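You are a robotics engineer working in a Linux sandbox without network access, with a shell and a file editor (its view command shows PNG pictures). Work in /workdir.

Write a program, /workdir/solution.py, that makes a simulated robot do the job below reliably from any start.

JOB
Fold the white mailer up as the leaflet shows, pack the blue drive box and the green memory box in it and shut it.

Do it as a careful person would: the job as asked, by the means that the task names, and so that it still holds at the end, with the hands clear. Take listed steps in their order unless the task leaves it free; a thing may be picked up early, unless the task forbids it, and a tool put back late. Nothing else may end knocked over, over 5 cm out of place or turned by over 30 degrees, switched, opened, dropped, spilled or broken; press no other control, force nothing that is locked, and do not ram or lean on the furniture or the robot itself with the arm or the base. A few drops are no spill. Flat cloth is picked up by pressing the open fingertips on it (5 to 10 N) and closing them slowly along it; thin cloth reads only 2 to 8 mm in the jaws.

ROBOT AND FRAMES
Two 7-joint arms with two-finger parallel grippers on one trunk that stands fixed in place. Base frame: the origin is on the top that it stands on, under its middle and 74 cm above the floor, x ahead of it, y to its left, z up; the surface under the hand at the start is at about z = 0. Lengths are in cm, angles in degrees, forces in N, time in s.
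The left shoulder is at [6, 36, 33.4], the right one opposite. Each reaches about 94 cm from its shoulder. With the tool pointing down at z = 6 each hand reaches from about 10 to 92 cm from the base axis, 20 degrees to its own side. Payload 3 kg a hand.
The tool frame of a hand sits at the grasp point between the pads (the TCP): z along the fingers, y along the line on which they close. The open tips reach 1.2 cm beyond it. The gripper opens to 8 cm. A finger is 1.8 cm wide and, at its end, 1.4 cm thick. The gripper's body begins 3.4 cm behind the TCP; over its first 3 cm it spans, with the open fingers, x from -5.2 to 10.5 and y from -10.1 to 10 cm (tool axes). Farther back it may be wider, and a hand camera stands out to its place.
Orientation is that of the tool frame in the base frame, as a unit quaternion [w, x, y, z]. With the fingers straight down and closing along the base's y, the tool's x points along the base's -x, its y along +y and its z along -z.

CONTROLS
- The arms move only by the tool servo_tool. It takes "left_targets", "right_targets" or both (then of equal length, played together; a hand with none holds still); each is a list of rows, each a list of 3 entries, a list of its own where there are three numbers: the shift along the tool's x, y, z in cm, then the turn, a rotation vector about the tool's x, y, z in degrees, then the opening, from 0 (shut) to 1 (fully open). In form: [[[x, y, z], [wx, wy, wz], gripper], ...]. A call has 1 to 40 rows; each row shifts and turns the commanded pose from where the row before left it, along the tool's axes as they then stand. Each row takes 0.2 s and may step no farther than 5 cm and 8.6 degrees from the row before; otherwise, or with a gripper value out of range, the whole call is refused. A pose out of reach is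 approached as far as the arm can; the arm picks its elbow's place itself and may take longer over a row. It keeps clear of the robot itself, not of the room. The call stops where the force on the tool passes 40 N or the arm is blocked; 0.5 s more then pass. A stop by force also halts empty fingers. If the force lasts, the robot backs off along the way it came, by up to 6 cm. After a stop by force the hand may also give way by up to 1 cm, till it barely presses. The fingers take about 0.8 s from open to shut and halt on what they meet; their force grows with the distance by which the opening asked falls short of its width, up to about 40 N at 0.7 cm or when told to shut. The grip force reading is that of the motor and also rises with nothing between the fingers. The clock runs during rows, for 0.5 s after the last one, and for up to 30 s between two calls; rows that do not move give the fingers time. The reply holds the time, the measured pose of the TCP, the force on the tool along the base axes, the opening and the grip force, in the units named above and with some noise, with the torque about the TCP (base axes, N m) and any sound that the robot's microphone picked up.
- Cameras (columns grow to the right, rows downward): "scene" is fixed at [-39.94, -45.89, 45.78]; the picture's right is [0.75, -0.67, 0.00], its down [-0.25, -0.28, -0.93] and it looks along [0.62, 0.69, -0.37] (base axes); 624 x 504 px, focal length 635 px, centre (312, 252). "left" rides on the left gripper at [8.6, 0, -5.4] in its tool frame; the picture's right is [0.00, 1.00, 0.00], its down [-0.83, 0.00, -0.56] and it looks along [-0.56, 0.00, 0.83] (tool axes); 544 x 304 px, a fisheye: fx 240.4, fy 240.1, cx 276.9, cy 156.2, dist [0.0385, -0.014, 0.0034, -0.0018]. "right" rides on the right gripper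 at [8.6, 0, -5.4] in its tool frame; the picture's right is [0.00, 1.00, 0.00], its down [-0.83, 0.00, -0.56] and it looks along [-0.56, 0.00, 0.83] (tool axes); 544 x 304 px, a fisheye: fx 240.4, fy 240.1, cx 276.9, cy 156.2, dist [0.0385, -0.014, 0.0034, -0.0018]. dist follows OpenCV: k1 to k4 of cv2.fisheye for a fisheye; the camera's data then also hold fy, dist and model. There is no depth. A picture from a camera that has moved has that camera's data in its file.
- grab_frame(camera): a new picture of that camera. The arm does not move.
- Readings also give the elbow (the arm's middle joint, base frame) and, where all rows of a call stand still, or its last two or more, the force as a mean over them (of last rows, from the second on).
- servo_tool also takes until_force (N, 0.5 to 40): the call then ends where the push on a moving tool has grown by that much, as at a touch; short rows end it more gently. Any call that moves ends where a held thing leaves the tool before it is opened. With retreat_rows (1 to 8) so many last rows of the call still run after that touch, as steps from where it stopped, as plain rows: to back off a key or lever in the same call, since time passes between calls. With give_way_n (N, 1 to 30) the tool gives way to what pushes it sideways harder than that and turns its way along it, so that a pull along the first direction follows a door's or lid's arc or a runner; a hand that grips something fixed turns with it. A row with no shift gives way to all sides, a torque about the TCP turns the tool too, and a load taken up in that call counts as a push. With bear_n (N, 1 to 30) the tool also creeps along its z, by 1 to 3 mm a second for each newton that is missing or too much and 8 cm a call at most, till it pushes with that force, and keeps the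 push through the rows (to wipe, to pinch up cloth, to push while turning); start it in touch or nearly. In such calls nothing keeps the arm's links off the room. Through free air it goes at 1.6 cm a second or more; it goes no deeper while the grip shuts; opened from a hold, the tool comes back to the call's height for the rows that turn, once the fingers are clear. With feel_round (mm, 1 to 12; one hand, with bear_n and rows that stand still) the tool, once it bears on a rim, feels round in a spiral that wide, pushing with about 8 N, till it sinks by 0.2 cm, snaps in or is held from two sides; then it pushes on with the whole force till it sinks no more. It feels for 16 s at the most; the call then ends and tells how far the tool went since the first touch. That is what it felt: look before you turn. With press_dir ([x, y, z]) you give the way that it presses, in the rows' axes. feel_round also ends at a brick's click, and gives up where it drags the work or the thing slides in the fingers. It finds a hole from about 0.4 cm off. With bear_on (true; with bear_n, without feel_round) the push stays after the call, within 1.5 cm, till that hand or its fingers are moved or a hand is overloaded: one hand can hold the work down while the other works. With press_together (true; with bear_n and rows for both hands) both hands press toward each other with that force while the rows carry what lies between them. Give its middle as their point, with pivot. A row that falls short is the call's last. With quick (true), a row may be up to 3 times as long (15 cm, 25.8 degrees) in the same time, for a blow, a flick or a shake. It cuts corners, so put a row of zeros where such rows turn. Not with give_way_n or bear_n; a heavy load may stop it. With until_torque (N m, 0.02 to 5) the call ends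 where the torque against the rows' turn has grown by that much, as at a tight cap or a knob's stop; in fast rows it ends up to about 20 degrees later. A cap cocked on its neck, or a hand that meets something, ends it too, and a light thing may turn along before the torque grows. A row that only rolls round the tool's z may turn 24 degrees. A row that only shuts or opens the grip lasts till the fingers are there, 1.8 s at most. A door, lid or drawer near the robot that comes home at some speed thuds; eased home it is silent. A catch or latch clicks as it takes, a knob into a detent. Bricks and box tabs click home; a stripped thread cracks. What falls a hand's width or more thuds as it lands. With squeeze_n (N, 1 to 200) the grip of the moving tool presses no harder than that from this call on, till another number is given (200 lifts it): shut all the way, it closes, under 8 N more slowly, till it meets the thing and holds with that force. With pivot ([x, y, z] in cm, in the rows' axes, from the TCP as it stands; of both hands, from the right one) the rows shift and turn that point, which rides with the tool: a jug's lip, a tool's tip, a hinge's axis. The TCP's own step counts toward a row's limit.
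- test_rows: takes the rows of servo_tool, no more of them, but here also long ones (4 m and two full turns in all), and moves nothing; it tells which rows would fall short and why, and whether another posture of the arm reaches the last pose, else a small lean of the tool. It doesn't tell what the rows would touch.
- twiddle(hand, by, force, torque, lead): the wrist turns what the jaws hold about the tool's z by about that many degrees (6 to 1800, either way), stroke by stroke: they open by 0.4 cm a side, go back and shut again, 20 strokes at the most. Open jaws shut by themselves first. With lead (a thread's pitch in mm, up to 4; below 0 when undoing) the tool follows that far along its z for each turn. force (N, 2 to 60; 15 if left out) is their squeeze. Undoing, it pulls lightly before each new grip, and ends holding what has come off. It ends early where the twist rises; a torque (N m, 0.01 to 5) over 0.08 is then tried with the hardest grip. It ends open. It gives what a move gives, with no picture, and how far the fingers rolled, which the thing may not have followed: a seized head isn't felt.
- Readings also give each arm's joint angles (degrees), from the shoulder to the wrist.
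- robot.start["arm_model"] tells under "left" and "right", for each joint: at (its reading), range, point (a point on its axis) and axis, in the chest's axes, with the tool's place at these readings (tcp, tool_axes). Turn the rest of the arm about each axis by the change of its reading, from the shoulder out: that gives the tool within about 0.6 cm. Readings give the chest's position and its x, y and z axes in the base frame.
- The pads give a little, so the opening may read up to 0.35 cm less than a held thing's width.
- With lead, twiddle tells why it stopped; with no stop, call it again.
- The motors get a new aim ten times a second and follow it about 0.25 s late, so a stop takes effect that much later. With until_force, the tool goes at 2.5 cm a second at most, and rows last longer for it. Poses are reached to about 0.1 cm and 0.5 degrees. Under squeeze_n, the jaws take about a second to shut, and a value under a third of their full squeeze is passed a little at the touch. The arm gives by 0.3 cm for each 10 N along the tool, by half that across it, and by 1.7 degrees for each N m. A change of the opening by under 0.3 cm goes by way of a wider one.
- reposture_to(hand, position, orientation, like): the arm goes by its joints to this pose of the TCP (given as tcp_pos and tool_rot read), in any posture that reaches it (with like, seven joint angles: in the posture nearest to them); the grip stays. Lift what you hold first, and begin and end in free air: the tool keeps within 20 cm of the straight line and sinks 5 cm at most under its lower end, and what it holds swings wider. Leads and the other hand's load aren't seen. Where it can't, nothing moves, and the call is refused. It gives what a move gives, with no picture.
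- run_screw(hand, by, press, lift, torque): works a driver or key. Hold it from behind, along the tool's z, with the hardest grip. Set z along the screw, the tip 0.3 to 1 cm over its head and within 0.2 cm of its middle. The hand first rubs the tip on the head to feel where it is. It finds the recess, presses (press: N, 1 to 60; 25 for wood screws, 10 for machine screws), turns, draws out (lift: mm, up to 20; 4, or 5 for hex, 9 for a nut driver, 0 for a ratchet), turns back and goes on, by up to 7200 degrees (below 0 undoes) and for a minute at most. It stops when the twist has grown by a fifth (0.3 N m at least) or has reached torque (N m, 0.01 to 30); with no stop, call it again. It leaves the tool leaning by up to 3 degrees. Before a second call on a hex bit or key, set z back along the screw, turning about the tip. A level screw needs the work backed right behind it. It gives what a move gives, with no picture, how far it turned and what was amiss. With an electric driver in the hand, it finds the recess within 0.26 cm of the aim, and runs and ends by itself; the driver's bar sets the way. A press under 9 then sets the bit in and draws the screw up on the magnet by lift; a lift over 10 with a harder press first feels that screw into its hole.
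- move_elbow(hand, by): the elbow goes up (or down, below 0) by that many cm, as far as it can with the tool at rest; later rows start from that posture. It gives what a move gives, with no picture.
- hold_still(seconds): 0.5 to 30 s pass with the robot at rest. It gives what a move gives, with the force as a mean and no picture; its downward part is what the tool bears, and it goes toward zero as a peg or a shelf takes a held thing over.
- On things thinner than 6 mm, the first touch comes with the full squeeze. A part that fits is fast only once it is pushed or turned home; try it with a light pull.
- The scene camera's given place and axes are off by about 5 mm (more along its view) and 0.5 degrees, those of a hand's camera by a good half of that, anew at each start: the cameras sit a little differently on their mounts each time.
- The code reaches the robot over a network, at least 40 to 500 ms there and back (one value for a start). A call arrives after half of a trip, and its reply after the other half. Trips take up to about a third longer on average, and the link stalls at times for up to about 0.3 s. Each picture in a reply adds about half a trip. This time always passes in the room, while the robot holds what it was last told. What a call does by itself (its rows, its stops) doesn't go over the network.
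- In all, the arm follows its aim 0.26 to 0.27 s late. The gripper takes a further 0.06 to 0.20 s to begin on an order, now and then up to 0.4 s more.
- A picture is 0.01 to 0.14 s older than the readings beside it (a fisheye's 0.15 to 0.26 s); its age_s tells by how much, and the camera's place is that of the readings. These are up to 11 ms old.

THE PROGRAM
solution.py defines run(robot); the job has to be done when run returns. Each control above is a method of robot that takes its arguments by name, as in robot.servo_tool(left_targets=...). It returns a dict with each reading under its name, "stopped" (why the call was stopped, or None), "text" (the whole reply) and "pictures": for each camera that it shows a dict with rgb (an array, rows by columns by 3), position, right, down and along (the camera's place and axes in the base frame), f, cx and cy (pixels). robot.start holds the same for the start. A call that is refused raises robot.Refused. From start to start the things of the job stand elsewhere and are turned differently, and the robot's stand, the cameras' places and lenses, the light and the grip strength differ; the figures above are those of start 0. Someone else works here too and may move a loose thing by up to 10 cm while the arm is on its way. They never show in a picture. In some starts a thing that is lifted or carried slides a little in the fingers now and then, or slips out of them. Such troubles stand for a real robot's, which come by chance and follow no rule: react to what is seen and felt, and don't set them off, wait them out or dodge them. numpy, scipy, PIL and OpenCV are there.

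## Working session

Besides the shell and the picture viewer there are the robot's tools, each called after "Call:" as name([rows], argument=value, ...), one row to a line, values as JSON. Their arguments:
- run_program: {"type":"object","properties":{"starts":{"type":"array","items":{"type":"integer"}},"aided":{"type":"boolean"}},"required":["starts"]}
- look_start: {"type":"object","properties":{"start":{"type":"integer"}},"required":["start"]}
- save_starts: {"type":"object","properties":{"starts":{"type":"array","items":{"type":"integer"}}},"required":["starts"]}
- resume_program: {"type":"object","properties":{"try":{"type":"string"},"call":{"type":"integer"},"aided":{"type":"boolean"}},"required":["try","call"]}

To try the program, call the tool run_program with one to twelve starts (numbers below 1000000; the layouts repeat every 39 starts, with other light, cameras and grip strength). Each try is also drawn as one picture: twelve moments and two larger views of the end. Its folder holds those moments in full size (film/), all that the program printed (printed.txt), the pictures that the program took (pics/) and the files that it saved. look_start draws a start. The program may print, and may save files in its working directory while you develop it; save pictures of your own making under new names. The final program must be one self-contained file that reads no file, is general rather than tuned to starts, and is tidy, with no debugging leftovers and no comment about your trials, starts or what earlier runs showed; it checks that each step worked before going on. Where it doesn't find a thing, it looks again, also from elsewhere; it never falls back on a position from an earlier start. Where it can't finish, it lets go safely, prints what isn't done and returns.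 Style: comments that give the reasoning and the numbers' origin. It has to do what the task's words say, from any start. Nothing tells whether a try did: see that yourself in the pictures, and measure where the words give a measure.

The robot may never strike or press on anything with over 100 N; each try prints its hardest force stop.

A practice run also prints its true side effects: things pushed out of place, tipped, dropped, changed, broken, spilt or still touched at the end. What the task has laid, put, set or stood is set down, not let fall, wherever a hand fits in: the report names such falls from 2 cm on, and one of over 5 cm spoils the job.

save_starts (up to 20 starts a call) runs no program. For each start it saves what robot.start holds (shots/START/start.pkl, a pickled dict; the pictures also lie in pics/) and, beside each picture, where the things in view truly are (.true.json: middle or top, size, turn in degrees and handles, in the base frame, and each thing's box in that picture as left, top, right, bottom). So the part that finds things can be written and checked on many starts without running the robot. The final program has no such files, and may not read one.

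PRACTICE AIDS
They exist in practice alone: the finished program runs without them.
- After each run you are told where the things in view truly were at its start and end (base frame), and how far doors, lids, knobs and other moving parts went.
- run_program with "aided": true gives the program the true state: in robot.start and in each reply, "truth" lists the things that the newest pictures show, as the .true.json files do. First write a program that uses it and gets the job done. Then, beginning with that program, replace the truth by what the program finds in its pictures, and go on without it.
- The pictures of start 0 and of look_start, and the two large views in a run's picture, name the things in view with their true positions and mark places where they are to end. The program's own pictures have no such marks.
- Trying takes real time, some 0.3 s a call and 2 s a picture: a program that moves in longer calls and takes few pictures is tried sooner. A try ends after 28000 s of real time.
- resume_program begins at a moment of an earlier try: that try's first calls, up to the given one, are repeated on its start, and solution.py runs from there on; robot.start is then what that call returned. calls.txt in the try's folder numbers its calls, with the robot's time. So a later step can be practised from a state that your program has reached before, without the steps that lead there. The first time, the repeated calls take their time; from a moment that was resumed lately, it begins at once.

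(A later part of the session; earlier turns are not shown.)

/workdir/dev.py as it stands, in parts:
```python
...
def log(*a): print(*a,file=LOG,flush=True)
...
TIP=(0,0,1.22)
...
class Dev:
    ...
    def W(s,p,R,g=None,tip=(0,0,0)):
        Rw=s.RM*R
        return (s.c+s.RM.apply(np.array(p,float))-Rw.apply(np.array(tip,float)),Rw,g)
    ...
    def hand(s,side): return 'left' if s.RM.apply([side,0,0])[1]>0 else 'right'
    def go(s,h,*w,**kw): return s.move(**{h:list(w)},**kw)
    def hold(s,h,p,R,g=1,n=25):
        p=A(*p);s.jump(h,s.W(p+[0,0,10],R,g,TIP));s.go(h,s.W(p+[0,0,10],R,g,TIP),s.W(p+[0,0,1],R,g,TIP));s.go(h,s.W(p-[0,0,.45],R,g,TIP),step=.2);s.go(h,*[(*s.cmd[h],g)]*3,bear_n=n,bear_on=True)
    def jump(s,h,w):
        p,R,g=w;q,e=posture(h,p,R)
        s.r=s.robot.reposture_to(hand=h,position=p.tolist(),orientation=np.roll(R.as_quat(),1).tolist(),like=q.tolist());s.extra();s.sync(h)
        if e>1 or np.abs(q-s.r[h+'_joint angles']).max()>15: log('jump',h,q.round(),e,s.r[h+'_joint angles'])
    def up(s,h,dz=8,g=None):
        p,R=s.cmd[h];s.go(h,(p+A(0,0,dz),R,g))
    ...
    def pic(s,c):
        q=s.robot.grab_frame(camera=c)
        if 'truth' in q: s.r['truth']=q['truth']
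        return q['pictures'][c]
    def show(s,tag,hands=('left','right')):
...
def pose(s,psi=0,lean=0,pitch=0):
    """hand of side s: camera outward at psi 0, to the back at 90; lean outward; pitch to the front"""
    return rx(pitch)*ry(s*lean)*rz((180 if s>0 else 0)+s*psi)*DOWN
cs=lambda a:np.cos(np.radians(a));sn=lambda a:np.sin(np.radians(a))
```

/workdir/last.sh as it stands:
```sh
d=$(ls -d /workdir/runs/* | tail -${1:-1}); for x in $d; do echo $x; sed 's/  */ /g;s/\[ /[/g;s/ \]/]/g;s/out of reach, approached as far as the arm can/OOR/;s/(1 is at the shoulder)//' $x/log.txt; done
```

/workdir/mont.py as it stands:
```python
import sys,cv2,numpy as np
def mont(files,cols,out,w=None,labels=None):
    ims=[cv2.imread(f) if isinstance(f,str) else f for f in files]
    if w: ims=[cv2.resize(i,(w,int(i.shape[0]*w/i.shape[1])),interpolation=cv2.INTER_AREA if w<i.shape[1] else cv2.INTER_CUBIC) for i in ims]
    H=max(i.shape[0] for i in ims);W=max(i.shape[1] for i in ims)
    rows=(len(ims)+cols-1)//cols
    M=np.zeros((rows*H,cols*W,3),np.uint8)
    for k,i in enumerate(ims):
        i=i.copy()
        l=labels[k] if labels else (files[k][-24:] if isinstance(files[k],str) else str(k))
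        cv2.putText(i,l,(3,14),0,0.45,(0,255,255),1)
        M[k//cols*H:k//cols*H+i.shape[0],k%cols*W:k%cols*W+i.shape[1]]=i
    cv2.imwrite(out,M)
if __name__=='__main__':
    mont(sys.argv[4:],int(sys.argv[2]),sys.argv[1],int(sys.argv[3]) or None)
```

```bash
cd /workdir; cat > solution.py <<'E'
import sys; sys.path.insert(0,'/workdir')
from dev import *
def run(robot):
    d=Dev(robot);W=d.W;w=d.hand(1);h=d.hand(-1);d.g[h]=0
    C=pose(1,-90).inv().apply([-1.34,0,-1.22]);R=pose(1,-90,-2,1.5)
    d.go(w,W([22,0,1.3],R,0,C),W([20.5,0,1.4],R,0,C),W([19.5,0,3],R,0,C),W([17,0,5.2],R,0,C),W([13,0,7.3],R,0,C),step=1);d.show('13',w)
    for x,z in((11,7.6),(9,7.6),(8,7.4),(7,7.0),(6,6.5),(5,6),(4,5),(3.5,4)):
        d.go(w,W([x,0,z],R,0,C),step=.7);d.show(f'{x},{z}',w)
    d.pic(w);d.pic(h);d.pic('scene');d.show('end')
E
```

```text
(no output)
```

Call:
resume_program(try="031_start10", call=58, aided=true)

```text
start 10: the program ran to its end; ended at 122 s after 12 calls; force stops 1, the hardest at 42 N; side effects: mailer front is still touched; mailer right inner is still touched; picture: runs/032_start10/film.png
truly, at the start (base frame, cm): white mailer middle [21.1, -2.2, 0.2], turned 90.0 degrees; blue drive box middle [30.6, -29.8, 0.8], turned -65.0 degrees; white mailer inside top [20.7, -2.2, 0.3], turned 90.0 degrees; green memory box middle [29.6, 29.7, 0.8], turned 146.0 degrees
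truly, at the end (base frame, cm): white mailer middle [32.7, -2.0, 0.2], turned 89.0 degrees; blue drive box middle [30.6, -29.8, 0.8], turned -65.0 degrees; white mailer inside top [32.3, -2.0, 0.3], turned 89.0 degrees; green memory box middle [29.6, 29.7, 0.8], turned 146.0 degrees; white mailer right inner wall middle [32.8, 3.5, 5.6], turned to 99.3 degrees (shut 90.0, open 0.0); white mailer right wall top middle [32.8, 6.3, 6.4], turned to 9.4 degrees (shut 90.0, open 0.0); white mailer left front ear middle [38.8, -13.0, 2.8], turned to -0.0 degrees (shut 90.0, open 0.0); white mailer right outer wall middle [32.9, 6.6, 3.1], turned to 94.1 degrees (shut 90.0, open 0.0); white mailer right front ear middle [37.3, 5.1, 3.5], turned to 122.4 degrees (shut 90.0, open 0.0); white mailer front wall middle [39.1, -2.1, 2.9], turned to 70.5 degrees (shut 90.0, open 0.0); white mailer left outer wall middle [32.5, -13.8, 0.2], turned to 0.6 degrees (shut 90.0, open 0.0); white mailer left wall top middle [32.4, -17.1, 0.3], turned to -0.0 degrees (shut 90.0, open 0.0); white mailer back wall middle [24.3, -1.9, 0.2], turned to 0.0 degrees (shut 90.0, open 0.0); white mailer right back ear middle [24.7, 9.0, 0.2], turned to 0.2 degrees (shut 90.0, open 0.0); white mailer left inner wall middle [32.4, -20.3, 0.3], turned to -0.0 degrees (shut 90.0, open 0.0); white mailer left back ear middle [24.3, -12.7, 0.2], turned to 1.1 degrees (shut 90.0, open 0.0)
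truly, parts that move: white mailer right inner wall turns from 90 (shut) to 0 (open) degrees: 53 at the start, 23.2 to 99.3 on the way, 99.3 at the end; white mailer left back ear turns from 90 (shut) to 0 (open) degrees: 1.2 at the start, 1.1 to 1.2 on the way, 1.1 at the end; white mailer back wall turns from 90 (shut) to 0 (open) degrees: -0 at the start, -0 to -0 on the way, 0 at the end; white mailer right wall top turns from 90 (shut) to 0 (open) degrees: 8.5 at the start, 0.4 to 12.6 on the way, 9.4 at the end; white mailer left outer wall turns from 90 (shut) to 0 (open) degrees: 0.6 at the start, 0.6 to 0.6 on the way, 0.6 at the end; white mailer right outer wall turns from 90 (shut) to 0 (open) degrees: -0.1 at the start, -0.1 to 94.1 on the way, 94.1 at the end; white mailer left wall top turns from 90 (shut) to 0 (open) degrees: -0 at the start, -0 to -0 on the way, -0 at the end; white mailer left lid wing turns from 90 (shut) to 0 (open) degrees: 0.9 at the start, 0.9 to 0.9 on the way, 0.9 at the end
```

```bash
cd /workdir; sh last.sh
```

```text
/workdir/runs/032_start10
0 13 l:[14.2 -0.1 8.5] F[1.1 1.4 -0.2] w0.03 |M[0. -0.1 0.2] 0 0 F=70 rfe=96 ri=80 ro=23 rt=13
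1 11,7.6 l:[12.6 -0. 9.] F[1.5 -0.7 -0.2] w0.03 |M[0. -0.1 0.2] 0 0 F=70 rfe=96 ri=83 ro=34 rt=12
2 9,7.6 l:[10.2 -0. 8.8] F[0.7 0.4 0.8] w0.03 |M[0. -0.1 0.2] 0 0 F=70 rfe=96 ri=91 ro=49 rt=12
3 8,7.4 l:[9.1 -0. 8.7] F[1.5 0. 0.9] w0.03 |M[0. 0. 0.2] 0 0 F=70 rfe=96 ri=93 ro=56 rt=11
4 7,7.0 l:[8.3 0. 8.3] F[0.1 0. 0.9] w0.03 |M[0. 0. 0.2] 0 0 F=70 rfe=96 ri=97 ro=63 rt=11
5 6,6.5 l:[7.3 -0.1 7.8] F[0.1 -0.2 0.6] w0.03 |M[0. 0. 0.2] 0 0 F=70 rfe=96 ri=99 ro=71 rt=11
6 5,6 l:[6.2 -0.1 7.5] F[0.3 1.3 9.1] w0.03 |M[0. -0.1 0.2] 0 0 F=70 rfe=110 ri=99 ro=81 rt=10
7 4,5 l:[5.2 -0.1 7.1] F[2. 5. 20.7] w0.03 |M[0. -0.1 0.2] 0 0 F=72 rfe=130 ri=99 ro=91 rt=10
 >> stopped in row 2 (left hand): the force on the tool passed its limit at 42 N (the readings are from after the stop); the commanded pose is now the measured one
8 3.5,4 l:[4.6 -0.2 7.] F[0.1 0.6 8.3] w0.03 |M[0. -0.1 0.2] 0 0 F=70 rfe=122 ri=99 ro=94 rt=9
8 end l:[4.6 -0.2 7.] F[0.1 0.6 8.3] w0.03 r:[-6.7 -7. 4.4] F[-3.1 -1.6 -0.5] w0.28 |M[0. -0.1 0.2] 0 0 F=70 rfe=122 ri=99 ro=94 rt=9
```

```bash
cd /workdir; ls runs/032_start10/pics | tail -8; python3 mont.py /tmp/m.png 2 560 $(ls runs/032_start10/pics/*.png | tail -3) ; cat runs/032_start10/printed.txt | head
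```

```text
094_left.json
094_left.png
095_right.json
095_right.png
096_scene.json
096_scene.png
```

View /tmp/m.png

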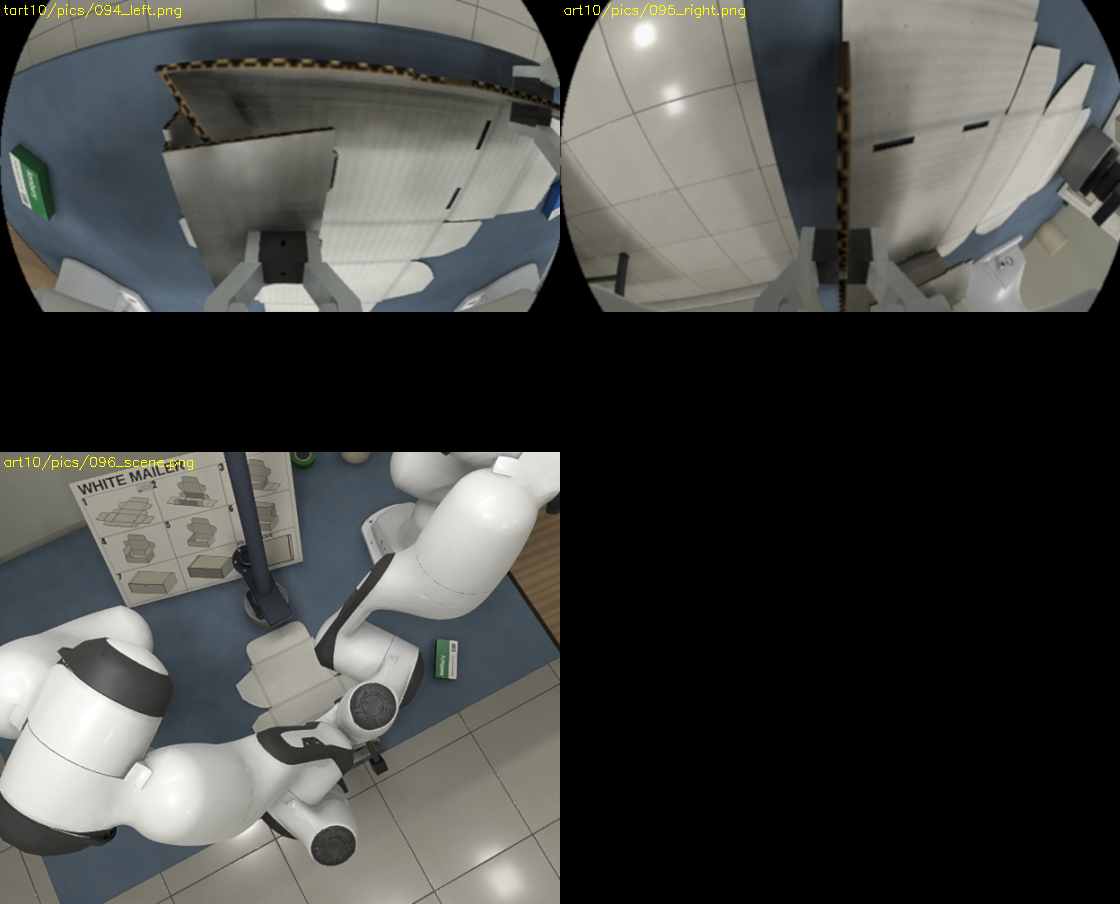

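```bash
cd /workdir; cat > solution.py <<'E'
import sys; sys.path.insert(0,'/workdir')
from dev import *
def run(robot):
    d=Dev(robot);W=d.W;w=d.hand(1);h=d.hand(-1);d.g[h]=0
    C=pose(1,-90).inv().apply([-1.34,0,-1.22]);R=pose(1,-90,-2,1.5)
    d.go(w,W([5.8,-2.8,8],R,0,TIP),W([5.8,-2.8,3],R,0,TIP));d.go(w,W([9.2,-2.8,3],R,0,TIP),step=1);d.go(w,W([7,-2.8,3.5],R,0,TIP),W([7,-2.8,8],R,0,TIP),W([23,0,8],R,0,C));d.show('ear',w)
    d.go(w,W([22,0,1.3],R,0,C),W([20.5,0,1.4],R,0,C),W([19.5,0,3],R,0,C),W([17,0,5.2],R,0,C),W([13,0,7.3],R,0,C),W([9,0,7.8],R,0,C),W([5,0,7.4],R,0,C),step=1);d.show('5',w)
    R=pose(1,-90)
    def J(a,b,z): return W([(a+b)/2,0,z],R,(b-a)/8,TIP)
    for a,b,z in((6,9,7.3),(5.6,11.5,7),(5.5,11,6.2),(5.5,10,5.5),(5.5,9.1,5),(5.5,9,4),(5.5,9,3),(6.5,9,2.6),(7.3,9,2.6),(7.8,9,2.6),(8.1,8.9,2.6),(8.5,8.5,2.6)):
        d.go(w,J(a,b,z),step=.4);d.show(f'{a},{b},{z}',w)
    d.pic(w);d.pic(h)
    d.go(w,J(6,11,2.6));d.show('open',w)
E
```

```text
(no output)
```

Call:
resume_program(try="031_start10", call=58, aided=true)

```text
start 10: the program ran to its end; ended at 139 s after 19 calls; force stops 6, the hardest at 46 N; side effects: mailer front is still touched; mailer right inner is still touched; picture: runs/033_start10/film.png
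truly, at the start (base frame, cm): white mailer middle [21.1, -2.2, 0.2], turned 90.0 degrees; blue drive box middle [30.6, -29.8, 0.8], turned -65.0 degrees; white mailer inside top [20.7, -2.2, 0.3], turned 90.0 degrees; green memory box middle [29.6, 29.7, 0.8], turned 146.0 degrees
truly, at the end (base frame, cm): white mailer middle [32.7, -2.2, 0.2], turned 89.0 degrees; blue drive box middle [30.6, -29.8, 0.8], turned -65.0 degrees; white mailer inside top [32.3, -2.1, 0.3], turned 89.0 degrees; green memory box middle [29.6, 29.7, 0.8], turned 146.0 degrees; white mailer right outer wall middle [32.9, 6.7, 3.1], turned to 89.7 degrees (shut 90.0, open 0.0); white mailer right inner wall middle [32.8, 4.7, 4.4], turned to 117.4 degrees (shut 90.0, open 0.0); white mailer right wall top middle [32.9, 6.6, 6.4], turned to 25.4 degrees (shut 90.0, open 0.0); white mailer right front ear middle [37.0, 6.3, 3.6], turned to 89.3 degrees (shut 90.0, open 0.0); white mailer left front ear middle [38.8, -13.2, 2.8], turned to -0.0 degrees (shut 90.0, open 0.0); white mailer front wall middle [39.1, -2.3, 2.9], turned to 70.2 degrees (shut 90.0, open 0.0); white mailer right back ear middle [24.7, 8.9, 0.2], turned to 0.1 degrees (shut 90.0, open 0.0); white mailer left outer wall middle [32.4, -14.0, 0.2], turned to 0.6 degrees (shut 90.0, open 0.0); white mailer left wall top middle [32.4, -17.2, 0.2], turned to -0.0 degrees (shut 90.0, open 0.0); white mailer back wall middle [24.3, -2.0, 0.2], turned to 0.0 degrees (shut 90.0, open 0.0); white mailer left inner wall middle [32.3, -20.5, 0.2], turned to -0.0 degrees (shut 90.0, open 0.0); white mailer left back ear middle [24.2, -12.8, 0.2], turned to 1.1 degrees (shut 90.0, open 0.0)
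truly, parts that move: white mailer left front ear turns from 90 (shut) to 0 (open) degrees: -0 at the start, -0 to -0 on the way, -0 at the end; white mailer front wall turns from 90 (shut) to 0 (open) degrees: 69.6 at the start, 69.4 to 72.8 on the way, 70.2 at the end; white mailer right inner wall turns from 90 (shut) to 0 (open) degrees: 23.2 at the start, 23.2 to 126.3 on the way, 117.4 at the end; white mailer left outer wall turns from 90 (shut) to 0 (open) degrees: 0.6 at the start, 0.6 to 0.6 on the way, 0.6 at the end; white mailer left wall top turns from 90 (shut) to 0 (open) degrees: -0 at the start, -0 to -0 on the way, -0 at the end; white mailer right wall top turns from 90 (shut) to 0 (open) degrees: 0.4 at the start, 0 to 25.4 on the way, 25.4 at the end; white mailer left inner wall turns from 90 (shut) to 0 (open) degrees: -0 at the start, -0 to -0 on the way, -0 at the end; white mailer right outer wall turns from 90 (shut) to 0 (open) degrees: 0 at the start, 0 to 96.2 on the way, 89.7 at the end
```

```bash
cd /workdir; sh last.sh
```

```text
/workdir/runs/033_start10
2 ear l:[24.2 0.3 9.3] F[-0.2 -0.2 -0.2] w0.03 |M[0. 0. 0.2] 0 0 F=70 rfe=76 ri=23
3 5 l:[6.3 -0.3 8.6] F[0.6 -1.2 0.5] w0.03 |M[0. 0. 0.2] 0 0 F=70 rfe=85 ri=85 ro=80 rt=10
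4 6,9,7.3 l:[7.5 -0. 8.6] F[0.1 -0.6 0.5] w2.99 |M[0. 0. 0.2] 0 0 F=69 rfe=88 ri=86 ro=79 rt=9
5 5.6,11.5,7 l:[8.5 -0.1 8.3] F[0.1 0.9 1.4] w5.91 |M[0. 0. 0.2] 0 0 F=70 rfe=88 ri=89 ro=80 rt=9
6 5.5,11,6.2 l:[8.2 -0.1 7.4] F[0.8 1.4 0.8] w5.52 |M[0. 0. 0.2] 0 0 F=70 rfe=88 ri=98 ro=80 rt=10
7 5.5,10,5.5 l:[7.7 -0.1 7.1] F[-1.1 0.4 9.2] w4.51 |M[0. 0. 0.2] 0 0 F=70 rfe=100 ri=101 ro=82 rt=9
8 5.5,9.1,5 l:[7.2 -0.1 6.9] F[-1.2 1. 18.4] w3.8 |M[0. -0.1 0.2] 0 0 F=71 rfe=113 ri=106 ro=89 rt=2
9 5.5,9,4 l:[6.9 -0.1 6.6] F[-3.4 5. 36.4] w3.76 |M[0. -0.1 0.2] 0 0 F=73 rfe=122 ri=108 ro=93
 >> stopped in row 2 (left hand): the force on the tool passed its limit at 44 N (the readings are from after the stop); the commanded pose is now the measured one
10 5.5,9,3 l:[6.9 -0.1 6.6] F[1.2 -0.3 2.] w4.05 |M[0. 0. 0.2] 0 0 F=71 rfe=100 ri=102 ro=92 rt=8
 >> stopped in row 6 (left hand): the force on the tool passed its limit at 44 N (the readings are from after the stop); the commanded pose is now the measured one
11 6.5,9,2.6 l:[6.9 -0.1 6.4] F[1.3 0. 1.1] w3.06 |M[0. 0. 0.2] 0 0 F=71 rfe=111 ri=107 ro=96 rt=8
 >> stopped in row 7 (left hand): the force on the tool passed its limit at 46 N (the readings are from after the stop); the commanded pose is now the measured one
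12 7.3,9,2.6 l:[7. -0.1 6.4] F[1. -0.6 -1.6] w2.92 |M[-0.1 -0. 0.2] 0 0 F=70 rfe=105 ri=113 ro=95 rt=6
 >> stopped in row 6 (left hand): the force on the tool passed its limit at 42 N (the readings are from after the stop); the commanded pose is now the measured one
13 7.8,9,2.6 l:[7.6 -0.1 6.4] F[5.5 0.8 1.7] w1.85 |M[-0.4 -0. 0.2] 0 0 F=70 rfe=90 ri=126 ro=90 rt=9
 >> stopped in row 6 (left hand): the force on the tool passed its limit at 46 N (the readings are from after the stop); the commanded pose is now the measured one
14 8.1,8.9,2.6 l:[7.6 -0.2 6.4] F[2.9 0.4 2.5] w1.68 |M[-0.4 -0. 0.2] 0 0 F=70 rfe=91 ri=123 ro=90 rt=17
 >> stopped in row 6 (left hand): the force on the tool passed its limit at 46 N (the readings are from after the stop); the commanded pose is now the measured one
15 8.5,8.5,2.6 l:[7.7 -0.2 6.3] F[1.1 0.4 1.] w1.64 |M[-0.5 -0. 0.2] 0 0 F=70 rfe=90 ri=121 ro=90 rt=21
16 open l:[8.1 -0.1 4.3] F[-6.5 -1. 10.] w5.12 |M[-0.2 -0.1 0.2] 0 0 F=70 rfe=89 ri=118 ro=90 rt=25
```

```bash
cd /workdir; tail -1 runs/033_start10/calls.txt; cat > solution.py <<'E'
import sys; sys.path.insert(0,'/workdir')
from dev import *
def run(robot):
    d=Dev(robot);W=d.W;w=d.hand(1);h=d.hand(-1);d.g[h]=0
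    R=pose(1,-90)
    def J(a,b,z): return W([(a+b)/2,0,z],R,(b-a)/8,TIP)
    for a,b,z in((6,9,3),(6.5,9,3),(7,9,3),(7.5,9,3),(7.8,9,2.8),(8.1,8.9,2.6),(8.5,8.5,2.6)):
        d.go(w,J(a,b,z),J(a,b,z),J(a,b,z),step=.4);d.show(f'{a},{b},{z}',w);log(d.r[w+'_grip_force'],d.r[h+'_contact_force'])
    d.pic(w);d.pic(h)
    d.go(w,J(6,11,2.6));d.show('open',w)
    d.go(h,(*d.cmd[h],.6));d.show('open',w)
E
```

```text
77 138.9 s servo_tool
```

Call:
resume_program(try="033_start10", call=77, aided=true)

```text
start 10: the program ran to its end; ended at 155 s after 11 calls; force stops 6, the hardest at 46 N; side effects: mailer right inner is still touched; picture: runs/034_start10/film.png
truly, at the start (base frame, cm): white mailer middle [21.1, -2.2, 0.2], turned 90.0 degrees; blue drive box middle [30.6, -29.8, 0.8], turned -65.0 degrees; white mailer inside top [20.7, -2.2, 0.3], turned 90.0 degrees; green memory box middle [29.6, 29.7, 0.8], turned 146.0 degrees
truly, at the end (base frame, cm): white mailer middle [33.0, -0.9, 0.2], turned 91.0 degrees; blue drive box middle [30.6, -29.8, 0.8], turned -65.0 degrees; white mailer inside top [32.6, -0.9, 0.3], turned 91.0 degrees; green memory box middle [29.6, 29.7, 0.8], turned 146.0 degrees; white mailer right inner wall middle [33.0, 5.6, 4.5], turned to 99.8 degrees (shut 90.0, open 0.0); white mailer right outer wall middle [32.9, 8.0, 3.1], turned to 88.3 degrees (shut 90.0, open 0.0); white mailer right wall top middle [32.9, 7.9, 6.3], turned to 37.4 degrees (shut 90.0, open 0.0); white mailer left front ear middle [39.4, -11.7, 2.8], turned to -0.0 degrees (shut 90.0, open 0.0); white mailer right front ear middle [36.9, 7.6, 3.5], turned to 88.9 degrees (shut 90.0, open 0.0); white mailer front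 wall middle [39.3, -0.9, 2.9], turned to 72.6 degrees (shut 90.0, open 0.0); white mailer left outer wall middle [33.2, -12.7, 0.2], turned to 0.0 degrees (shut 90.0, open 0.0); white mailer right back ear middle [24.7, 9.8, 0.2], turned to 0.1 degrees (shut 90.0, open 0.0); white mailer left wall top middle [33.2, -16.0, 0.2], turned to -0.0 degrees (shut 90.0, open 0.0); white mailer back wall middle [24.7, -1.0, 0.2], turned to 0.0 degrees (shut 90.0, open 0.0); white mailer left inner wall middle [33.2, -19.2, 0.2], turned to -0.0 degrees (shut 90.0, open 0.0); white mailer left back ear middle [24.9, -11.9, 0.2], turned to 1.1 degrees (shut 90.0, open 0.0)
truly, parts that move: white mailer left front ear turns from 90 (shut) to 0 (open) degrees: -0 at the start, -0 to -0 on the way, -0 at the end; white mailer front wall turns from 90 (shut) to 0 (open) degrees: 69.6 at the start, 69.4 to 72.8 on the way, 72.6 at the end; white mailer right inner wall turns from 90 (shut) to 0 (open) degrees: 23.2 at the start, 23.2 to 126.3 on the way, 99.8 at the end; white mailer left outer wall turns from 90 (shut) to 0 (open) degrees: 0.6 at the start, 0 to 0.6 on the way, 0 at the end; white mailer left wall top turns from 90 (shut) to 0 (open) degrees: -0 at the start, -0 to -0 on the way, -0 at the end; white mailer right wall top turns from 90 (shut) to 0 (open) degrees: 0.4 at the start, 0 to 56 on the way, 37.4 at the end; white mailer left inner wall turns from 90 (shut) to 0 (open) degrees: -0 at the start, -0 to -0 on the way, -0 at the end; white mailer right outer wall turns from 90 (shut) to 0 (open) degrees: 0 at the start, 0 to 96.2 on the way, 88.3 at the end
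```

```bash
cd /workdir; sh last.sh
```

```text
/workdir/runs/034_start10
0 6,9,3 l:[7.6 -0.1 4.2] F[-6.1 -0. 8.9] w3.2 |M[0.2 -0.1 0.2] -1 0 F=70 rfe=89 ri=116 ro=90 rt=29
15.9 [-0.7, 9.2, -0.5]
1 6.5,9,3 l:[7.8 -0.1 4.2] F[-8.4 0.6 11.4] w2.84 |M[0.2 -0.1 0.2] -1 0 F=71 rfe=89 ri=116 ro=90 rt=33
22.9 [-1.3, 7.4, 0.0]
2 7,9,3 l:[8. -0.1 4.2] F[-11.9 1.4 10.5] w2.41 |M[0.2 -0.1 0.2] -1 0 F=71 rfe=89 ri=117 ro=90 rt=37
27.1 [-1.9, 8.6, 0.4]
3 7.5,9,3 l:[8.3 -0.1 4.2] F[-8.2 -3.4 7.1] w1.9 |M[0.3 -0.1 0.2] -1 0 F=71 rfe=90 ri=119 ro=90 rt=42
27.4 [-3.0, 11.1, 1.4]
4 7.8,9,2.8 l:[8.4 -0.1 4.2] F[-10. -1.5 13.] w1.61 |M[0.3 -0.1 0.2] -1 0 F=72 rfe=90 ri=119 ro=90 rt=47
27.2 [-2.6, 10.8, 0.4]
5 8.1,8.9,2.6 l:[8.6 -0.1 4.] F[-9.5 0. 16.] w1.14 |M[0.2 -0.1 0.2] -1 0 F=72 rfe=90 ri=122 ro=90 rt=52
23.6 [-3.1, 11.0, 0.4]
6 8.5,8.5,2.6 l:[8.8 -0.1 3.9] F[-9.3 -0.6 11.7] w0.86 |M[0.2 -0.1 0.2] -1 0 F=72 rfe=90 ri=123 ro=90 rt=56
44.5 [-3.0, 9.9, 1.9]
7 open l:[8.4 -0.1 4.2] F[-2.7 -1.2 4.2] w5.09 |M[0. -0.2 0.2] 0 1 F=73 rfe=89 ri=108 ro=89 rt=39
8 open l:[8.4 -0.1 4.] F[-0.5 0.4 0.1] w5.06 |M[1.3 -0.3 0.2] 2 0 F=73 rfe=89 ri=100 ro=88 rt=37
```

```bash
cd /workdir; cat > solution.py <<'E'
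import sys; sys.path.insert(0,'/workdir')
from dev import *
def run(robot):
    d=Dev(robot);W=d.W;w=d.hand(1);h=d.hand(-1);d.g[h]=0;d.g[w]=0
    R=pose(1,-90)
    def J(a,b,z): return W([(a+b)/2,0,z],R,(b-a)/8,TIP)
    d.go(h,(*d.cmd[h],.6));d.show('open',w)
    for a,b,z in((7.9,9.1,2.6),(7.9,9.1,2.2),(7.9,9.1,1.9),(7.9,9.1,1.6),(7.9,9.1,1.3),(7.9,9.1,1.0),(8.5,8.5,1.0)):
        d.go(w,J(a,b,z),J(a,b,z),J(a,b,z),step=.2);d.show(f'{a},{b},{z}',w);log(d.r[w+'_grip_force'],d.r[h+'_contact_force'])
    d.pic(w)
    d.go(w,J(6,11,2.6));d.show('open',w)
    d.go(w,J(6,11,9));d.show('open',w);d.pic(w)
E
```

```text
(no output)
```

Call:
resume_program(try="034_start10", call=84, aided=true)

```text
start 10: the program ran to its end; ended at 167 s after 12 calls; force stops 1, the hardest at 40 N; side effects: mailer right side is still touched; mailer right inner is still touched; mailer front is still touched; picture: runs/035_start10/film.png
truly, at the start (base frame, cm): white mailer middle [21.1, -2.2, 0.2], turned 90.0 degrees; blue drive box middle [30.6, -29.8, 0.8], turned -65.0 degrees; white mailer inside top [20.7, -2.2, 0.3], turned 90.0 degrees; green memory box middle [29.6, 29.7, 0.8], turned 146.0 degrees
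truly, at the end (base frame, cm): white mailer middle [32.2, 0.6, 4.9], turned 87.0 degrees; blue drive box middle [30.6, -29.8, 0.8], turned -65.0 degrees; white mailer inside top [31.8, 0.6, 5.1], turned 87.0 degrees; green memory box middle [29.6, 29.7, 0.8], turned 146.0 degrees; white mailer right inner wall middle [33.0, 6.1, 11.1], turned to 101.4 degrees (shut 90.0, open 0.0); white mailer right outer wall middle [32.9, 8.9, 9.6], turned to 85.0 degrees (shut 90.0, open 0.0); white mailer left front ear middle [37.8, -10.8, 4.9], turned to -0.0 degrees (shut 90.0, open 0.0); white mailer right wall top middle [33.2, 8.4, 12.8], turned to 24.8 degrees (shut 90.0, open 0.0); white mailer right front ear middle [36.6, 8.2, 9.5], turned to 88.0 degrees (shut 90.0, open 0.0); white mailer left outer wall middle [31.6, -10.9, 2.6], turned to -0.2 degrees (shut 90.0, open 0.0); white mailer front wall middle [38.4, -0.1, 7.1], turned to 77.5 degrees (shut 90.0, open 0.0); white mailer right back ear middle [24.6, 11.6, 7.8], turned to 0.4 degrees (shut 90.0, open 0.0); white mailer left wall top middle [31.4, -14.1, 1.9], turned to -0.0 degrees (shut 90.0, open 0.0); white mailer back wall middle [23.9, 0.9, 5.6], turned to -0.9 degrees (shut 90.0, open 0.0); white mailer left inner wall middle [31.2, -17.3, 1.2], turned to -0.0 degrees (shut 90.0, open 0.0); white mailer left back ear middle [23.5, -9.7, 3.5], turned to 0.9 degrees (shut 90.0, open 0.0)
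truly, parts that move: white mailer right outer wall turns from 90 (shut) to 0 (open) degrees: 89.7 at the start, 85 to 90.4 on the way, 85 at the end; white mailer right inner wall turns from 90 (shut) to 0 (open) degrees: 117.5 at the start, 96.1 to 123.6 on the way, 101.4 at the end; white mailer right wall top turns from 90 (shut) to 0 (open) degrees: 25.2 at the start, 24.8 to 56.7 on the way, 24.8 at the end; white mailer right front ear turns from 90 (shut) to 0 (open) degrees: 89.3 at the start, 88 to 89.9 on the way, 88 at the end; white mailer left front ear turns from 90 (shut) to 0 (open) degrees: -0 at the start, -0 to -0 on the way, -0 at the end; white mailer front wall turns from 90 (shut) to 0 (open) degrees: 70.2 at the start, 70.2 to 78.1 on the way, 77.5 at the end; white mailer right back ear turns from 90 (shut) to 0 (open) degrees: 0.1 at the start, 0.1 to 0.4 on the way, 0.4 at the end; white mailer left outer wall turns from 90 (shut) to 0 (open) degrees: 0.6 at the start, -0.2 to 0.6 on the way, -0.2 at the end
```

```bash
cd /workdir; sh last.sh
```

```text
/workdir/runs/035_start10
0 open l:[8.7 0.2 3.9] F[-4.1 -0.7 12.7] w0.84 |M[0.2 0. 0.2] 1 0 F=73 rfe=90 ri=123 ro=90 rt=57
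1 7.9,9.1,2.6 l:[8.8 0.1 3.8] F[6.1 3.1 16.9] w1.63 |M[0.6 -0.1 0.2] 1 0 F=73 rfe=90 ri=119 ro=90 rt=49
29.4 [-0.5, -0.4, -1.1]
2 7.9,9.1,2.2 l:[8.8 0.1 3.8] F[7.6 6. 29.] w1.49 |M[0.6 -0.1 0.2] 1 0 F=74 rfe=90 ri=118 ro=90 rt=52
22.6 [-0.5, -0.7, -0.1]
3 7.9,9.1,1.9 l:[8.8 0. 3.4] F[9.3 1.8 27.4] w1.43 |M[0.6 -0.1 0.2] 1 0 F=75 rfe=90 ri=118 ro=90 rt=53
20.1 [-0.2, -0.1, -0.5]
 >> stopped in row 4 (left hand): the force on the tool passed its limit at 40 N (the readings are from after the stop); the commanded pose is now the measured one
4 7.9,9.1,1.6 l:[8.8 0. 3.2] F[-0.6 -0. 0.6] w1.28 |M[0.5 -0.1 0.2] 0 0 F=75 rfe=90 ri=124 ro=90 rt=50
14.9 [-1.4, 0.8, -0.6]
5 7.9,9.1,1.3 l:[8.3 -0. 3.2] F[-0.5 4.3 23.8] w1.88 |M[0.3 0. 0.2] 0 0 F=77 rfe=90 ri=122 ro=90 rt=43
39.7 [-0.4, 0.1, 0.1]
6 7.9,9.1,1.0 l:[8.4 -0. 3.2] F[3.1 7.4 33.6] w1.79 |M[0.3 0. 0.2] 0 0 F=78 rfe=90 ri=122 ro=90 rt=44
35.9 [-0.1, -0.2, 0.0]
7 8.5,8.5,1.0 l:[8.4 -0. 3.2] F[2.9 5.7 28.] w1.72 |M[0.3 0. 0.2] 0 0 F=78 rfe=90 ri=123 ro=90 rt=45
32.6 [-0.3, 0.3, -0.1]
8 open l:[8.6 -0. 3.7] F[0.2 0.3 0.3] w5.01 |M[1.8 -0.1 0.2] 2 0 F=78 rfe=88 ri=96 ro=86 rt=37
9 open l:[8.6 0.1 10.2] F[0.9 0.5 -2.4] w5.11 |M[2.7 0.7 4.9] -1 13 F=78 rfe=88 ri=101 ro=85 rt=25
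```

```bash
cd /workdir; cat > solution.py <<'E'
import sys; sys.path.insert(0,'/workdir')
from dev import *
def run(robot):
    d=Dev(robot);W=d.W;w=d.hand(1);h=d.hand(-1)
    d.up(w,6);d.up(h,6)
    d.hold(h,(-13,0,.3),pose(-1,0,15),g=.5)
    C=pose(1,-90).inv().apply([-1.34,0,-1.22]);R=pose(1,-90,-2,1.5)
    d.jump(w,W([23,0,7],R,0,C));d.go(w,W([23,0,7],R,0,C),W([21.8,0,.6],R,0,C));d.go(w,W([21.6,0,-.15],R,0,C),W([20.55,0,-.15],R,0,C),step=.1);d.show('push',w)
    d.go(w,*[W([15.4+5.15*cs(a),0,5.15*sn(a)-.3],R,0,C) for a in(10,20,30,40,50)],step=.5);d.show('lift',w)
    d.go(w,W([17,0,5.2],R,0,C),W([13,0,7.3],R,0,C),W([9,0,7.8],R,0,C),W([5,0,7.4],R,0,C),step=1);d.show('5',w)
    R=pose(1,-90)
    def J(a,b,z): return W([(a+b)/2,0,z],R,(b-a)/8,TIP)
    for a,b,z in((6,9,7.3),(5.6,11.5,7),(5.5,11,6.2),(5.5,10,5.5),(5.5,9.1,5),(5.5,9,4),(5.5,9,3),(6.5,9,2.6),(7.3,9,2.6),(7.8,9,2.6),(8.1,8.9,2.6),(8.5,8.5,2.6),(7.9,9.1,2.2),(7.9,9.1,1.8),(7.9,9.1,1.4)):
        d.go(w,J(a,b,z),J(a,b,z),J(a,b,z),J(a,b,z),step=.4);d.show(f'{a},{b},{z} g{d.r[w+"_grip_force"]}',w)
    d.pic(w)
    d.go(w,J(4.5,12.5,2.6));d.show('open',w)
E
```

```text
(no output)
```

Call:
resume_program(try="013_start10", call=15, aided=true)

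```text
start 10: the program ran to its end; ended at 81 s after 28 calls; force stops 1, the hardest at 40 N; side effects: mailer left side is still touched; picture: runs/036_start10/film.png
truly, at the start (base frame, cm): white mailer middle [21.1, -2.2, 0.2], turned 90.0 degrees; blue drive box middle [30.6, -29.8, 0.8], turned -65.0 degrees; white mailer inside top [20.7, -2.2, 0.3], turned 90.0 degrees; green memory box middle [29.6, 29.7, 0.8], turned 146.0 degrees
truly, at the end (base frame, cm): white mailer middle [32.4, -2.4, 0.2], turned 92.0 degrees; blue drive box middle [30.6, -29.8, 0.8], turned -65.0 degrees; white mailer inside top [32.0, -2.4, 0.3], turned 92.0 degrees; green memory box middle [29.5, 30.0, 0.8], turned 146.0 degrees; white mailer left outer wall middle [32.9, -14.2, 0.2], turned to -0.0 degrees (shut 90.0, open 0.0); white mailer left wall top middle [33.0, -17.5, 0.2], turned to 0.9 degrees (shut 90.0, open 0.0); white mailer right outer wall middle [31.9, 9.4, 0.2], turned to 0.3 degrees (shut 90.0, open 0.0); white mailer right wall top middle [31.8, 12.7, 0.2], turned to 6.0 degrees (shut 90.0, open 0.0); white mailer left inner wall middle [33.2, -20.7, 0.2], turned to -0.0 degrees (shut 90.0, open 0.0); white mailer left front ear middle [41.1, -12.9, 0.2], turned to 0.1 degrees (shut 90.0, open 0.0); white mailer right inner wall middle [31.7, 15.6, 1.5], turned to 18.4 degrees (shut 90.0, open 0.0); white mailer left back ear middle [24.7, -13.6, 0.2], turned to 0.1 degrees (shut 90.0, open 0.0); white mailer right front ear middle [40.2, 8.8, 0.2], turned to 0.0 degrees (shut 90.0, open 0.0); white mailer right back ear middle [23.8, 8.1, 0.2], turned to 0.0 degrees (shut 90.0, open 0.0); white mailer front wall middle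 [40.7, -2.1, 0.2], turned to 0.1 degrees (shut 90.0, open 0.0); white mailer back wall middle [24.1, -2.8, 0.2], turned to 0.0 degrees (shut 90.0, open 0.0)
truly, parts that move: white mailer front wall turns from 90 (shut) to 0 (open) degrees: 0 at the start, 0 to 0.1 on the way, 0.1 at the end; white mailer back wall turns from 90 (shut) to 0 (open) degrees: -0 at the start, -0 to -0 on the way, 0 at the end; white mailer right outer wall turns from 90 (shut) to 0 (open) degrees: -0 at the start, -0 to 3.9 on the way, 0.3 at the end; white mailer right front ear turns from 90 (shut) to 0 (open) degrees: -0 at the start, -0 to -0 on the way, 0 at the end; white mailer left outer wall turns from 90 (shut) to 0 (open) degrees: -0 at the start, -0.1 to -0 on the way, -0 at the end; white mailer left front ear turns from 90 (shut) to 0 (open) degrees: -0 at the start, -0 to 0.1 on the way, 0.1 at the end; white mailer right wall top turns from 90 (shut) to 0 (open) degrees: 0 at the start, 0 to 14.1 on the way, 6 at the end; white mailer right back ear turns from 90 (shut) to 0 (open) degrees: 0 at the start, 0 to 0 on the way, 0 at the end
```

```bash
cd /workdir; sh last.sh
```

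```text
/workdir/runs/036_start10
jump left [37. -5. -12. 174. -10. 13. -144.] 0.13468686648071326 [51.3, -5.1, -29.1, 173.9, -16.2, 13.1, -140.2]
 >> stopped in row 3 (left hand): the force on the tool passed its limit at 40 N (the readings are from after the stop); the commanded pose is now the measured one
8 push l:[22. 0.2 1.3] F[9.4 0.3 5.] w0.0 |M[-0.4 0.1 0.2] 0 0 
9 lift l:[20.1 0.1 4.9] F[4.6 -0.6 1.8] w0.0 |M[-1.4 0.1 0.2] 0 0 ri=14 ro=4 rt=14
 >> left hand OOR: row 18 (row 18: the arm would meet the other arm; short by 0.4 cm and 0.0 degrees)
10 5 l:[6.7 0.1 8.9] F[0.4 -0.2 -0.1] w0.0 |M[-1.3 0.1 0.2] 0 0 ri=18 rt=6
11 6,9,7.3 g0.1 l:[7.4 -0. 8.4] F[0. 0.8 -0.3] w3.01 |M[-1.3 0.1 0.2] 0 0 ri=18 rt=6
12 5.6,11.5,7 g0.1 l:[8.6 -0. 8.3] F[0.5 0.5 -0.3] w5.94 |M[-1.3 0.1 0.2] 0 0 ri=18 rt=6
13 5.5,11,6.2 g0.1 l:[8.2 -0. 7.4] F[-0.1 0. -0.1] w5.49 |M[-1.3 0.1 0.2] 0 0 ri=18 rt=6
14 5.5,10,5.5 g0.0 l:[7.6 0.1 6.8] F[0.4 -0.2 0.] w4.49 |M[-1.3 0.1 0.2] 0 0 ri=18 rt=6
15 5.5,9.1,5 g0.0 l:[7.4 -0.1 6.2] F[0.6 -0.7 -0.1] w3.59 |M[-1.3 0.1 0.2] 0 0 ri=18 rt=6
16 5.5,9,4 g0.0 l:[7.2 0. 5.2] F[0.3 -0.3 0.2] w3.49 |M[-1.3 0.1 0.2] 0 0 ri=18 rt=6
17 5.5,9,3 g0.0 l:[7.3 -0. 4.2] F[-0.6 0.3 -0.5] w3.49 |M[-1.3 0.1 0.2] 0 0 ri=18 rt=6
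18 6.5,9,2.6 g0.0 l:[7.7 0. 3.7] F[-0.4 -0.4 -0.3] w2.48 |M[-1.3 0.1 0.2] 0 0 ri=18 rt=6
19 7.3,9,2.6 g0.0 l:[8.2 -0. 3.9] F[-0.3 0.4 -0.4] w1.71 |M[-1.3 0.1 0.2] 0 0 ri=18 rt=6
20 7.8,9,2.6 g0.1 l:[8.3 0. 3.8] F[-0.1 0.1 0.] w1.23 |M[-1.3 0.1 0.2] 0 0 ri=18 rt=6
21 8.1,8.9,2.6 g0.1 l:[8.5 -0. 3.8] F[0.4 -0.2 0.] w0.8 |M[-1.3 0.1 0.2] 0 0 ri=18 rt=6
22 8.5,8.5,2.6 g35.1 l:[8.6 0. 3.9] F[0.3 -0.1 -0.3] w0.0 |M[-1.3 0.1 0.2] 0 0 ri=18 rt=6
23 7.9,9.1,2.2 g0.1 l:[8.4 -0. 3.5] F[0. 0. -0.2] w1.21 |M[-1.3 0.1 0.2] 0 0 ri=18 rt=6
24 7.9,9.1,1.8 g0.0 l:[8.6 -0. 3.] F[0.3 -0. 0.1] w1.21 |M[-1.3 0.1 0.2] 0 0 ri=18 rt=6
25 7.9,9.1,1.4 g0.0 l:[8.5 -0.1 2.6] F[0.7 -0.4 0.5] w1.21 |M[-1.3 0.1 0.2] 0 0 ri=18 rt=6
26 open l:[8.6 0.1 3.9] F[-0.5 -0.8 0.5] w7.97 |M[-1.3 0.1 0.2] 0 0 ri=18 rt=6
```

```bash
cd /workdir; sed -i 's/d.go(w,W(\[23,0,7\],R,0,C),W(\[21.8,0,.6\],R,0,C));/d.go(w,W([23,0,7],R,0,C),W([22,0,2.5],R,0,C));d.go(w,W([21.8,0,.6],R,0,C),step=.4);d.show("low",w);/; s/d.hold(h,(-13,0,.3),pose(-1,0,15),g=.5)/d.hold(h,(-14,0,.3),pose(-1,0,20),g=.5)/' solution.py
```

```text
(no output)
```

Call:
resume_program(try="013_start10", call=15, aided=true)

```text
start 10: the program crashed; ended at 28 s after 3 calls; force stops 0; side effects: none; picture: runs/037_start10/film.png
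truly, at the start (base frame, cm): white mailer middle [21.1, -2.2, 0.2], turned 90.0 degrees; blue drive box middle [30.6, -29.8, 0.8], turned -65.0 degrees; white mailer inside top [20.7, -2.2, 0.3], turned 90.0 degrees; green memory box middle [29.6, 29.7, 0.8], turned 146.0 degrees
truly, at the end (base frame, cm): white mailer middle [32.5, -1.1, 0.2], turned 92.0 degrees; blue drive box middle [30.6, -29.8, 0.8], turned -65.0 degrees; white mailer inside top [32.1, -1.1, 0.3], turned 92.0 degrees; green memory box middle [29.6, 29.7, 0.8], turned 146.0 degrees; white mailer right outer wall middle [32.0, 10.7, 0.2], turned to 0.0 degrees (shut 90.0, open 0.0); white mailer right wall top middle [31.9, 14.0, 0.2], turned to 0.0 degrees (shut 90.0, open 0.0); white mailer right back ear middle [23.9, 9.4, 0.2], turned to 0.0 degrees (shut 90.0, open 0.0); white mailer right inner wall middle [31.8, 17.2, 0.2], turned to 0.0 degrees (shut 90.0, open 0.0); white mailer left inner wall middle [33.2, -19.4, 0.2], turned to -0.0 degrees (shut 90.0, open 0.0); white mailer right front ear middle [40.3, 10.1, 0.2], turned to 0.0 degrees (shut 90.0, open 0.0); white mailer back wall middle [24.1, -1.4, 0.2], turned to 0.0 degrees (shut 90.0, open 0.0); white mailer left wall top middle [33.1, -16.2, 0.2], turned to -0.0 degrees (shut 90.0, open 0.0); white mailer right lid wing middle [15.5, 8.1, 0.2], turned to 0.0 degrees (shut 90.0, open 0.0); white mailer left front ear middle [41.2, -11.6, 0.2], turned to 0.0 degrees (shut 90.0, open 0.0); white mailer left outer wall middle [33.0, -12.9, 0.2], turned to 0.0 degrees (shut 90.0, open 0.0); white mailer front wall middle [40.8, -0.8, 0.2], turned to 0.1 degrees (shut 90.0, open 0.0)
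truly, parts that move: white mailer right outer wall turns from 90 (shut) to 0 (open) degrees: 0 at the start, 0 to 0 on the way, 0 at the end; white mailer right wall top turns from 90 (shut) to 0 (open) degrees: 0 at the start, 0 to 0 on the way, 0 at the end; white mailer right back ear turns from 90 (shut) to 0 (open) degrees: 0 at the start, 0 to 0 on the way, 0 at the end; white mailer right inner wall turns from 90 (shut) to 0 (open) degrees: 0 at the start, 0 to 0 on the way, 0 at the end; white mailer left inner wall turns from 90 (shut) to 0 (open) degrees: -0 at the start, -0 to -0 on the way, -0 at the end; white mailer right front ear turns from 90 (shut) to 0 (open) degrees: 0 at the start, 0 to 0 on the way, 0 at the end; white mailer back wall turns from 90 (shut) to 0 (open) degrees: 0 at the start, 0 to 0 on the way, 0 at the end; white mailer left wall top turns from 90 (shut) to 0 (open) degrees: -0 at the start, -0 to -0 on the way, -0 at the end
Traceback (most recent call last):
  File "solution.py", line 6, in run
    d.hold(h,(-14,0,.3),pose(-1,0,20),g=.5)
    ~~~~~~^^^^^^^^^^^^^^^^^^^^^^^^^^^^^^^^^
  File "/workdir/dev.py", line 75, in hold
    p=A(*p);s.jump(h,s.W(p+[0,0,10],R,g,TIP));s.go(h,s.W(p+[0,0,10],R,g,TIP),s.W(p+[0,0,1],R,g,TIP));s.go(h,s.W(p-[0,0,.45],R,g,TIP),step=.2);s.go(h,*[(*s.cmd[h],g)]*3,bear_n=n,bear_on=True)
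            ~~~~~~^^^^^^^^^^^^^^^^^^^^^^^^^^^
  File "/workdir/dev.py", line 78, in jump
    s.r=s.robot.reposture_to(hand=h,position=p.tolist(),orientation=np.roll(R.as_quat(),1).tolist(),like=q.tolist());s.extra();s.sync(h)
        ~~~~~~~~~~~~~~~~~~~~^^^^^^^^^^^^^^^^^^^^^^^^^^^^^^^^^^^^^^^^^^^^^^^^^^^^^^^^^^^^^^^^^^^^^^^^^^^^^^^^^^^^^^^^
Refused: it found no way there; nothing moved
```

```bash
cd /workdir; sh last.sh
```

```text
/workdir/runs/037_start10
```

```bash
cd /workdir; sed -i 's/d.hold(h,(-14,0,.3),pose(-1,0,20),g=.5)/d.hold(h,(-13.5,0,.3),pose(-1,0,15),g=.5)/' solution.py
```

```text
(no output)
```

Call:
resume_program(try="013_start10", call=15, aided=true)

```text
start 10: the program ran to its end; ended at 81 s after 29 calls; force stops 0; side effects: mailer left side is still touched; picture: runs/038_start10/film.png
truly, at the start (base frame, cm): white mailer middle [21.1, -2.2, 0.2], turned 90.0 degrees; blue drive box middle [30.6, -29.8, 0.8], turned -65.0 degrees; white mailer inside top [20.7, -2.2, 0.3], turned 90.0 degrees; green memory box middle [29.6, 29.7, 0.8], turned 146.0 degrees
truly, at the end (base frame, cm): white mailer middle [32.5, -1.4, 0.2], turned 92.0 degrees; blue drive box middle [30.6, -29.8, 0.8], turned -65.0 degrees; white mailer inside top [32.1, -1.4, 0.3], turned 92.0 degrees; green memory box middle [29.6, 29.7, 0.8], turned 146.0 degrees; white mailer left wall top middle [33.1, -16.4, 0.1], turned to 1.4 degrees (shut 90.0, open 0.0); white mailer left outer wall middle [33.0, -13.1, 0.1], turned to -0.1 degrees (shut 90.0, open 0.0); white mailer left inner wall middle [33.3, -19.7, 0.2], turned to -0.0 degrees (shut 90.0, open 0.0); white mailer right outer wall middle [32.0, 10.4, 0.2],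 turned to 0.1 degrees (shut 90.0, open 0.0); white mailer right wall top middle [31.9, 13.7, 0.2], turned to -0.6 degrees (shut 90.0, open 0.0); white mailer left back ear middle [24.8, -12.6, 0.2], turned to 0.0 degrees (shut 90.0, open 0.0); white mailer left front ear middle [41.2, -11.9, 0.2], turned to 0.0 degrees (shut 90.0, open 0.0); white mailer right front ear middle [40.3, 9.8, 0.2], turned to 0.0 degrees (shut 90.0, open 0.0); white mailer right inner wall middle [31.8, 16.5, 1.7], turned to 33.6 degrees (shut 90.0, open 0.0); white mailer right back ear middle [23.9, 9.2, 0.2], turned to 0.0 degrees (shut 90.0, open 0.0); white mailer front wall middle [40.8, -1.0, 0.2], turned to 0.1 degrees (shut 90.0, open 0.0); white mailer back wall middle [24.2, -1.7, 0.2], turned to 0.0 degrees (shut 90.0, open 0.0)
truly, parts that move: white mailer right outer wall turns from 90 (shut) to 0 (open) degrees: 0 at the start, -0.2 to 0.1 on the way, 0.1 at the end; white mailer right wall top turns from 90 (shut) to 0 (open) degrees: 0 at the start, -0.6 to 2.5 on the way, -0.6 at the end; white mailer right back ear turns from 90 (shut) to 0 (open) degrees: 0 at the start, 0 to 0 on the way, 0 at the end; white mailer right inner wall turns from 90 (shut) to 0 (open) degrees: 0 at the start, 0 to 39.5 on the way, 33.6 at the end; white mailer left inner wall turns from 90 (shut) to 0 (open) degrees: -0 at the start, -0 to -0 on the way, -0 at the end; white mailer right front ear turns from 90 (shut) to 0 (open) degrees: 0 at the start, 0 to 0 on the way, 0 at the end; white mailer back wall turns from 90 (shut) to 0 (open) degrees: 0 at the start, 0 to 0 on the way, 0 at the end; white mailer left wall top turns from 90 (shut) to 0 (open) degrees: -0 at the start,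 -0 to 1.4 on the way, 1.4 at the end
```

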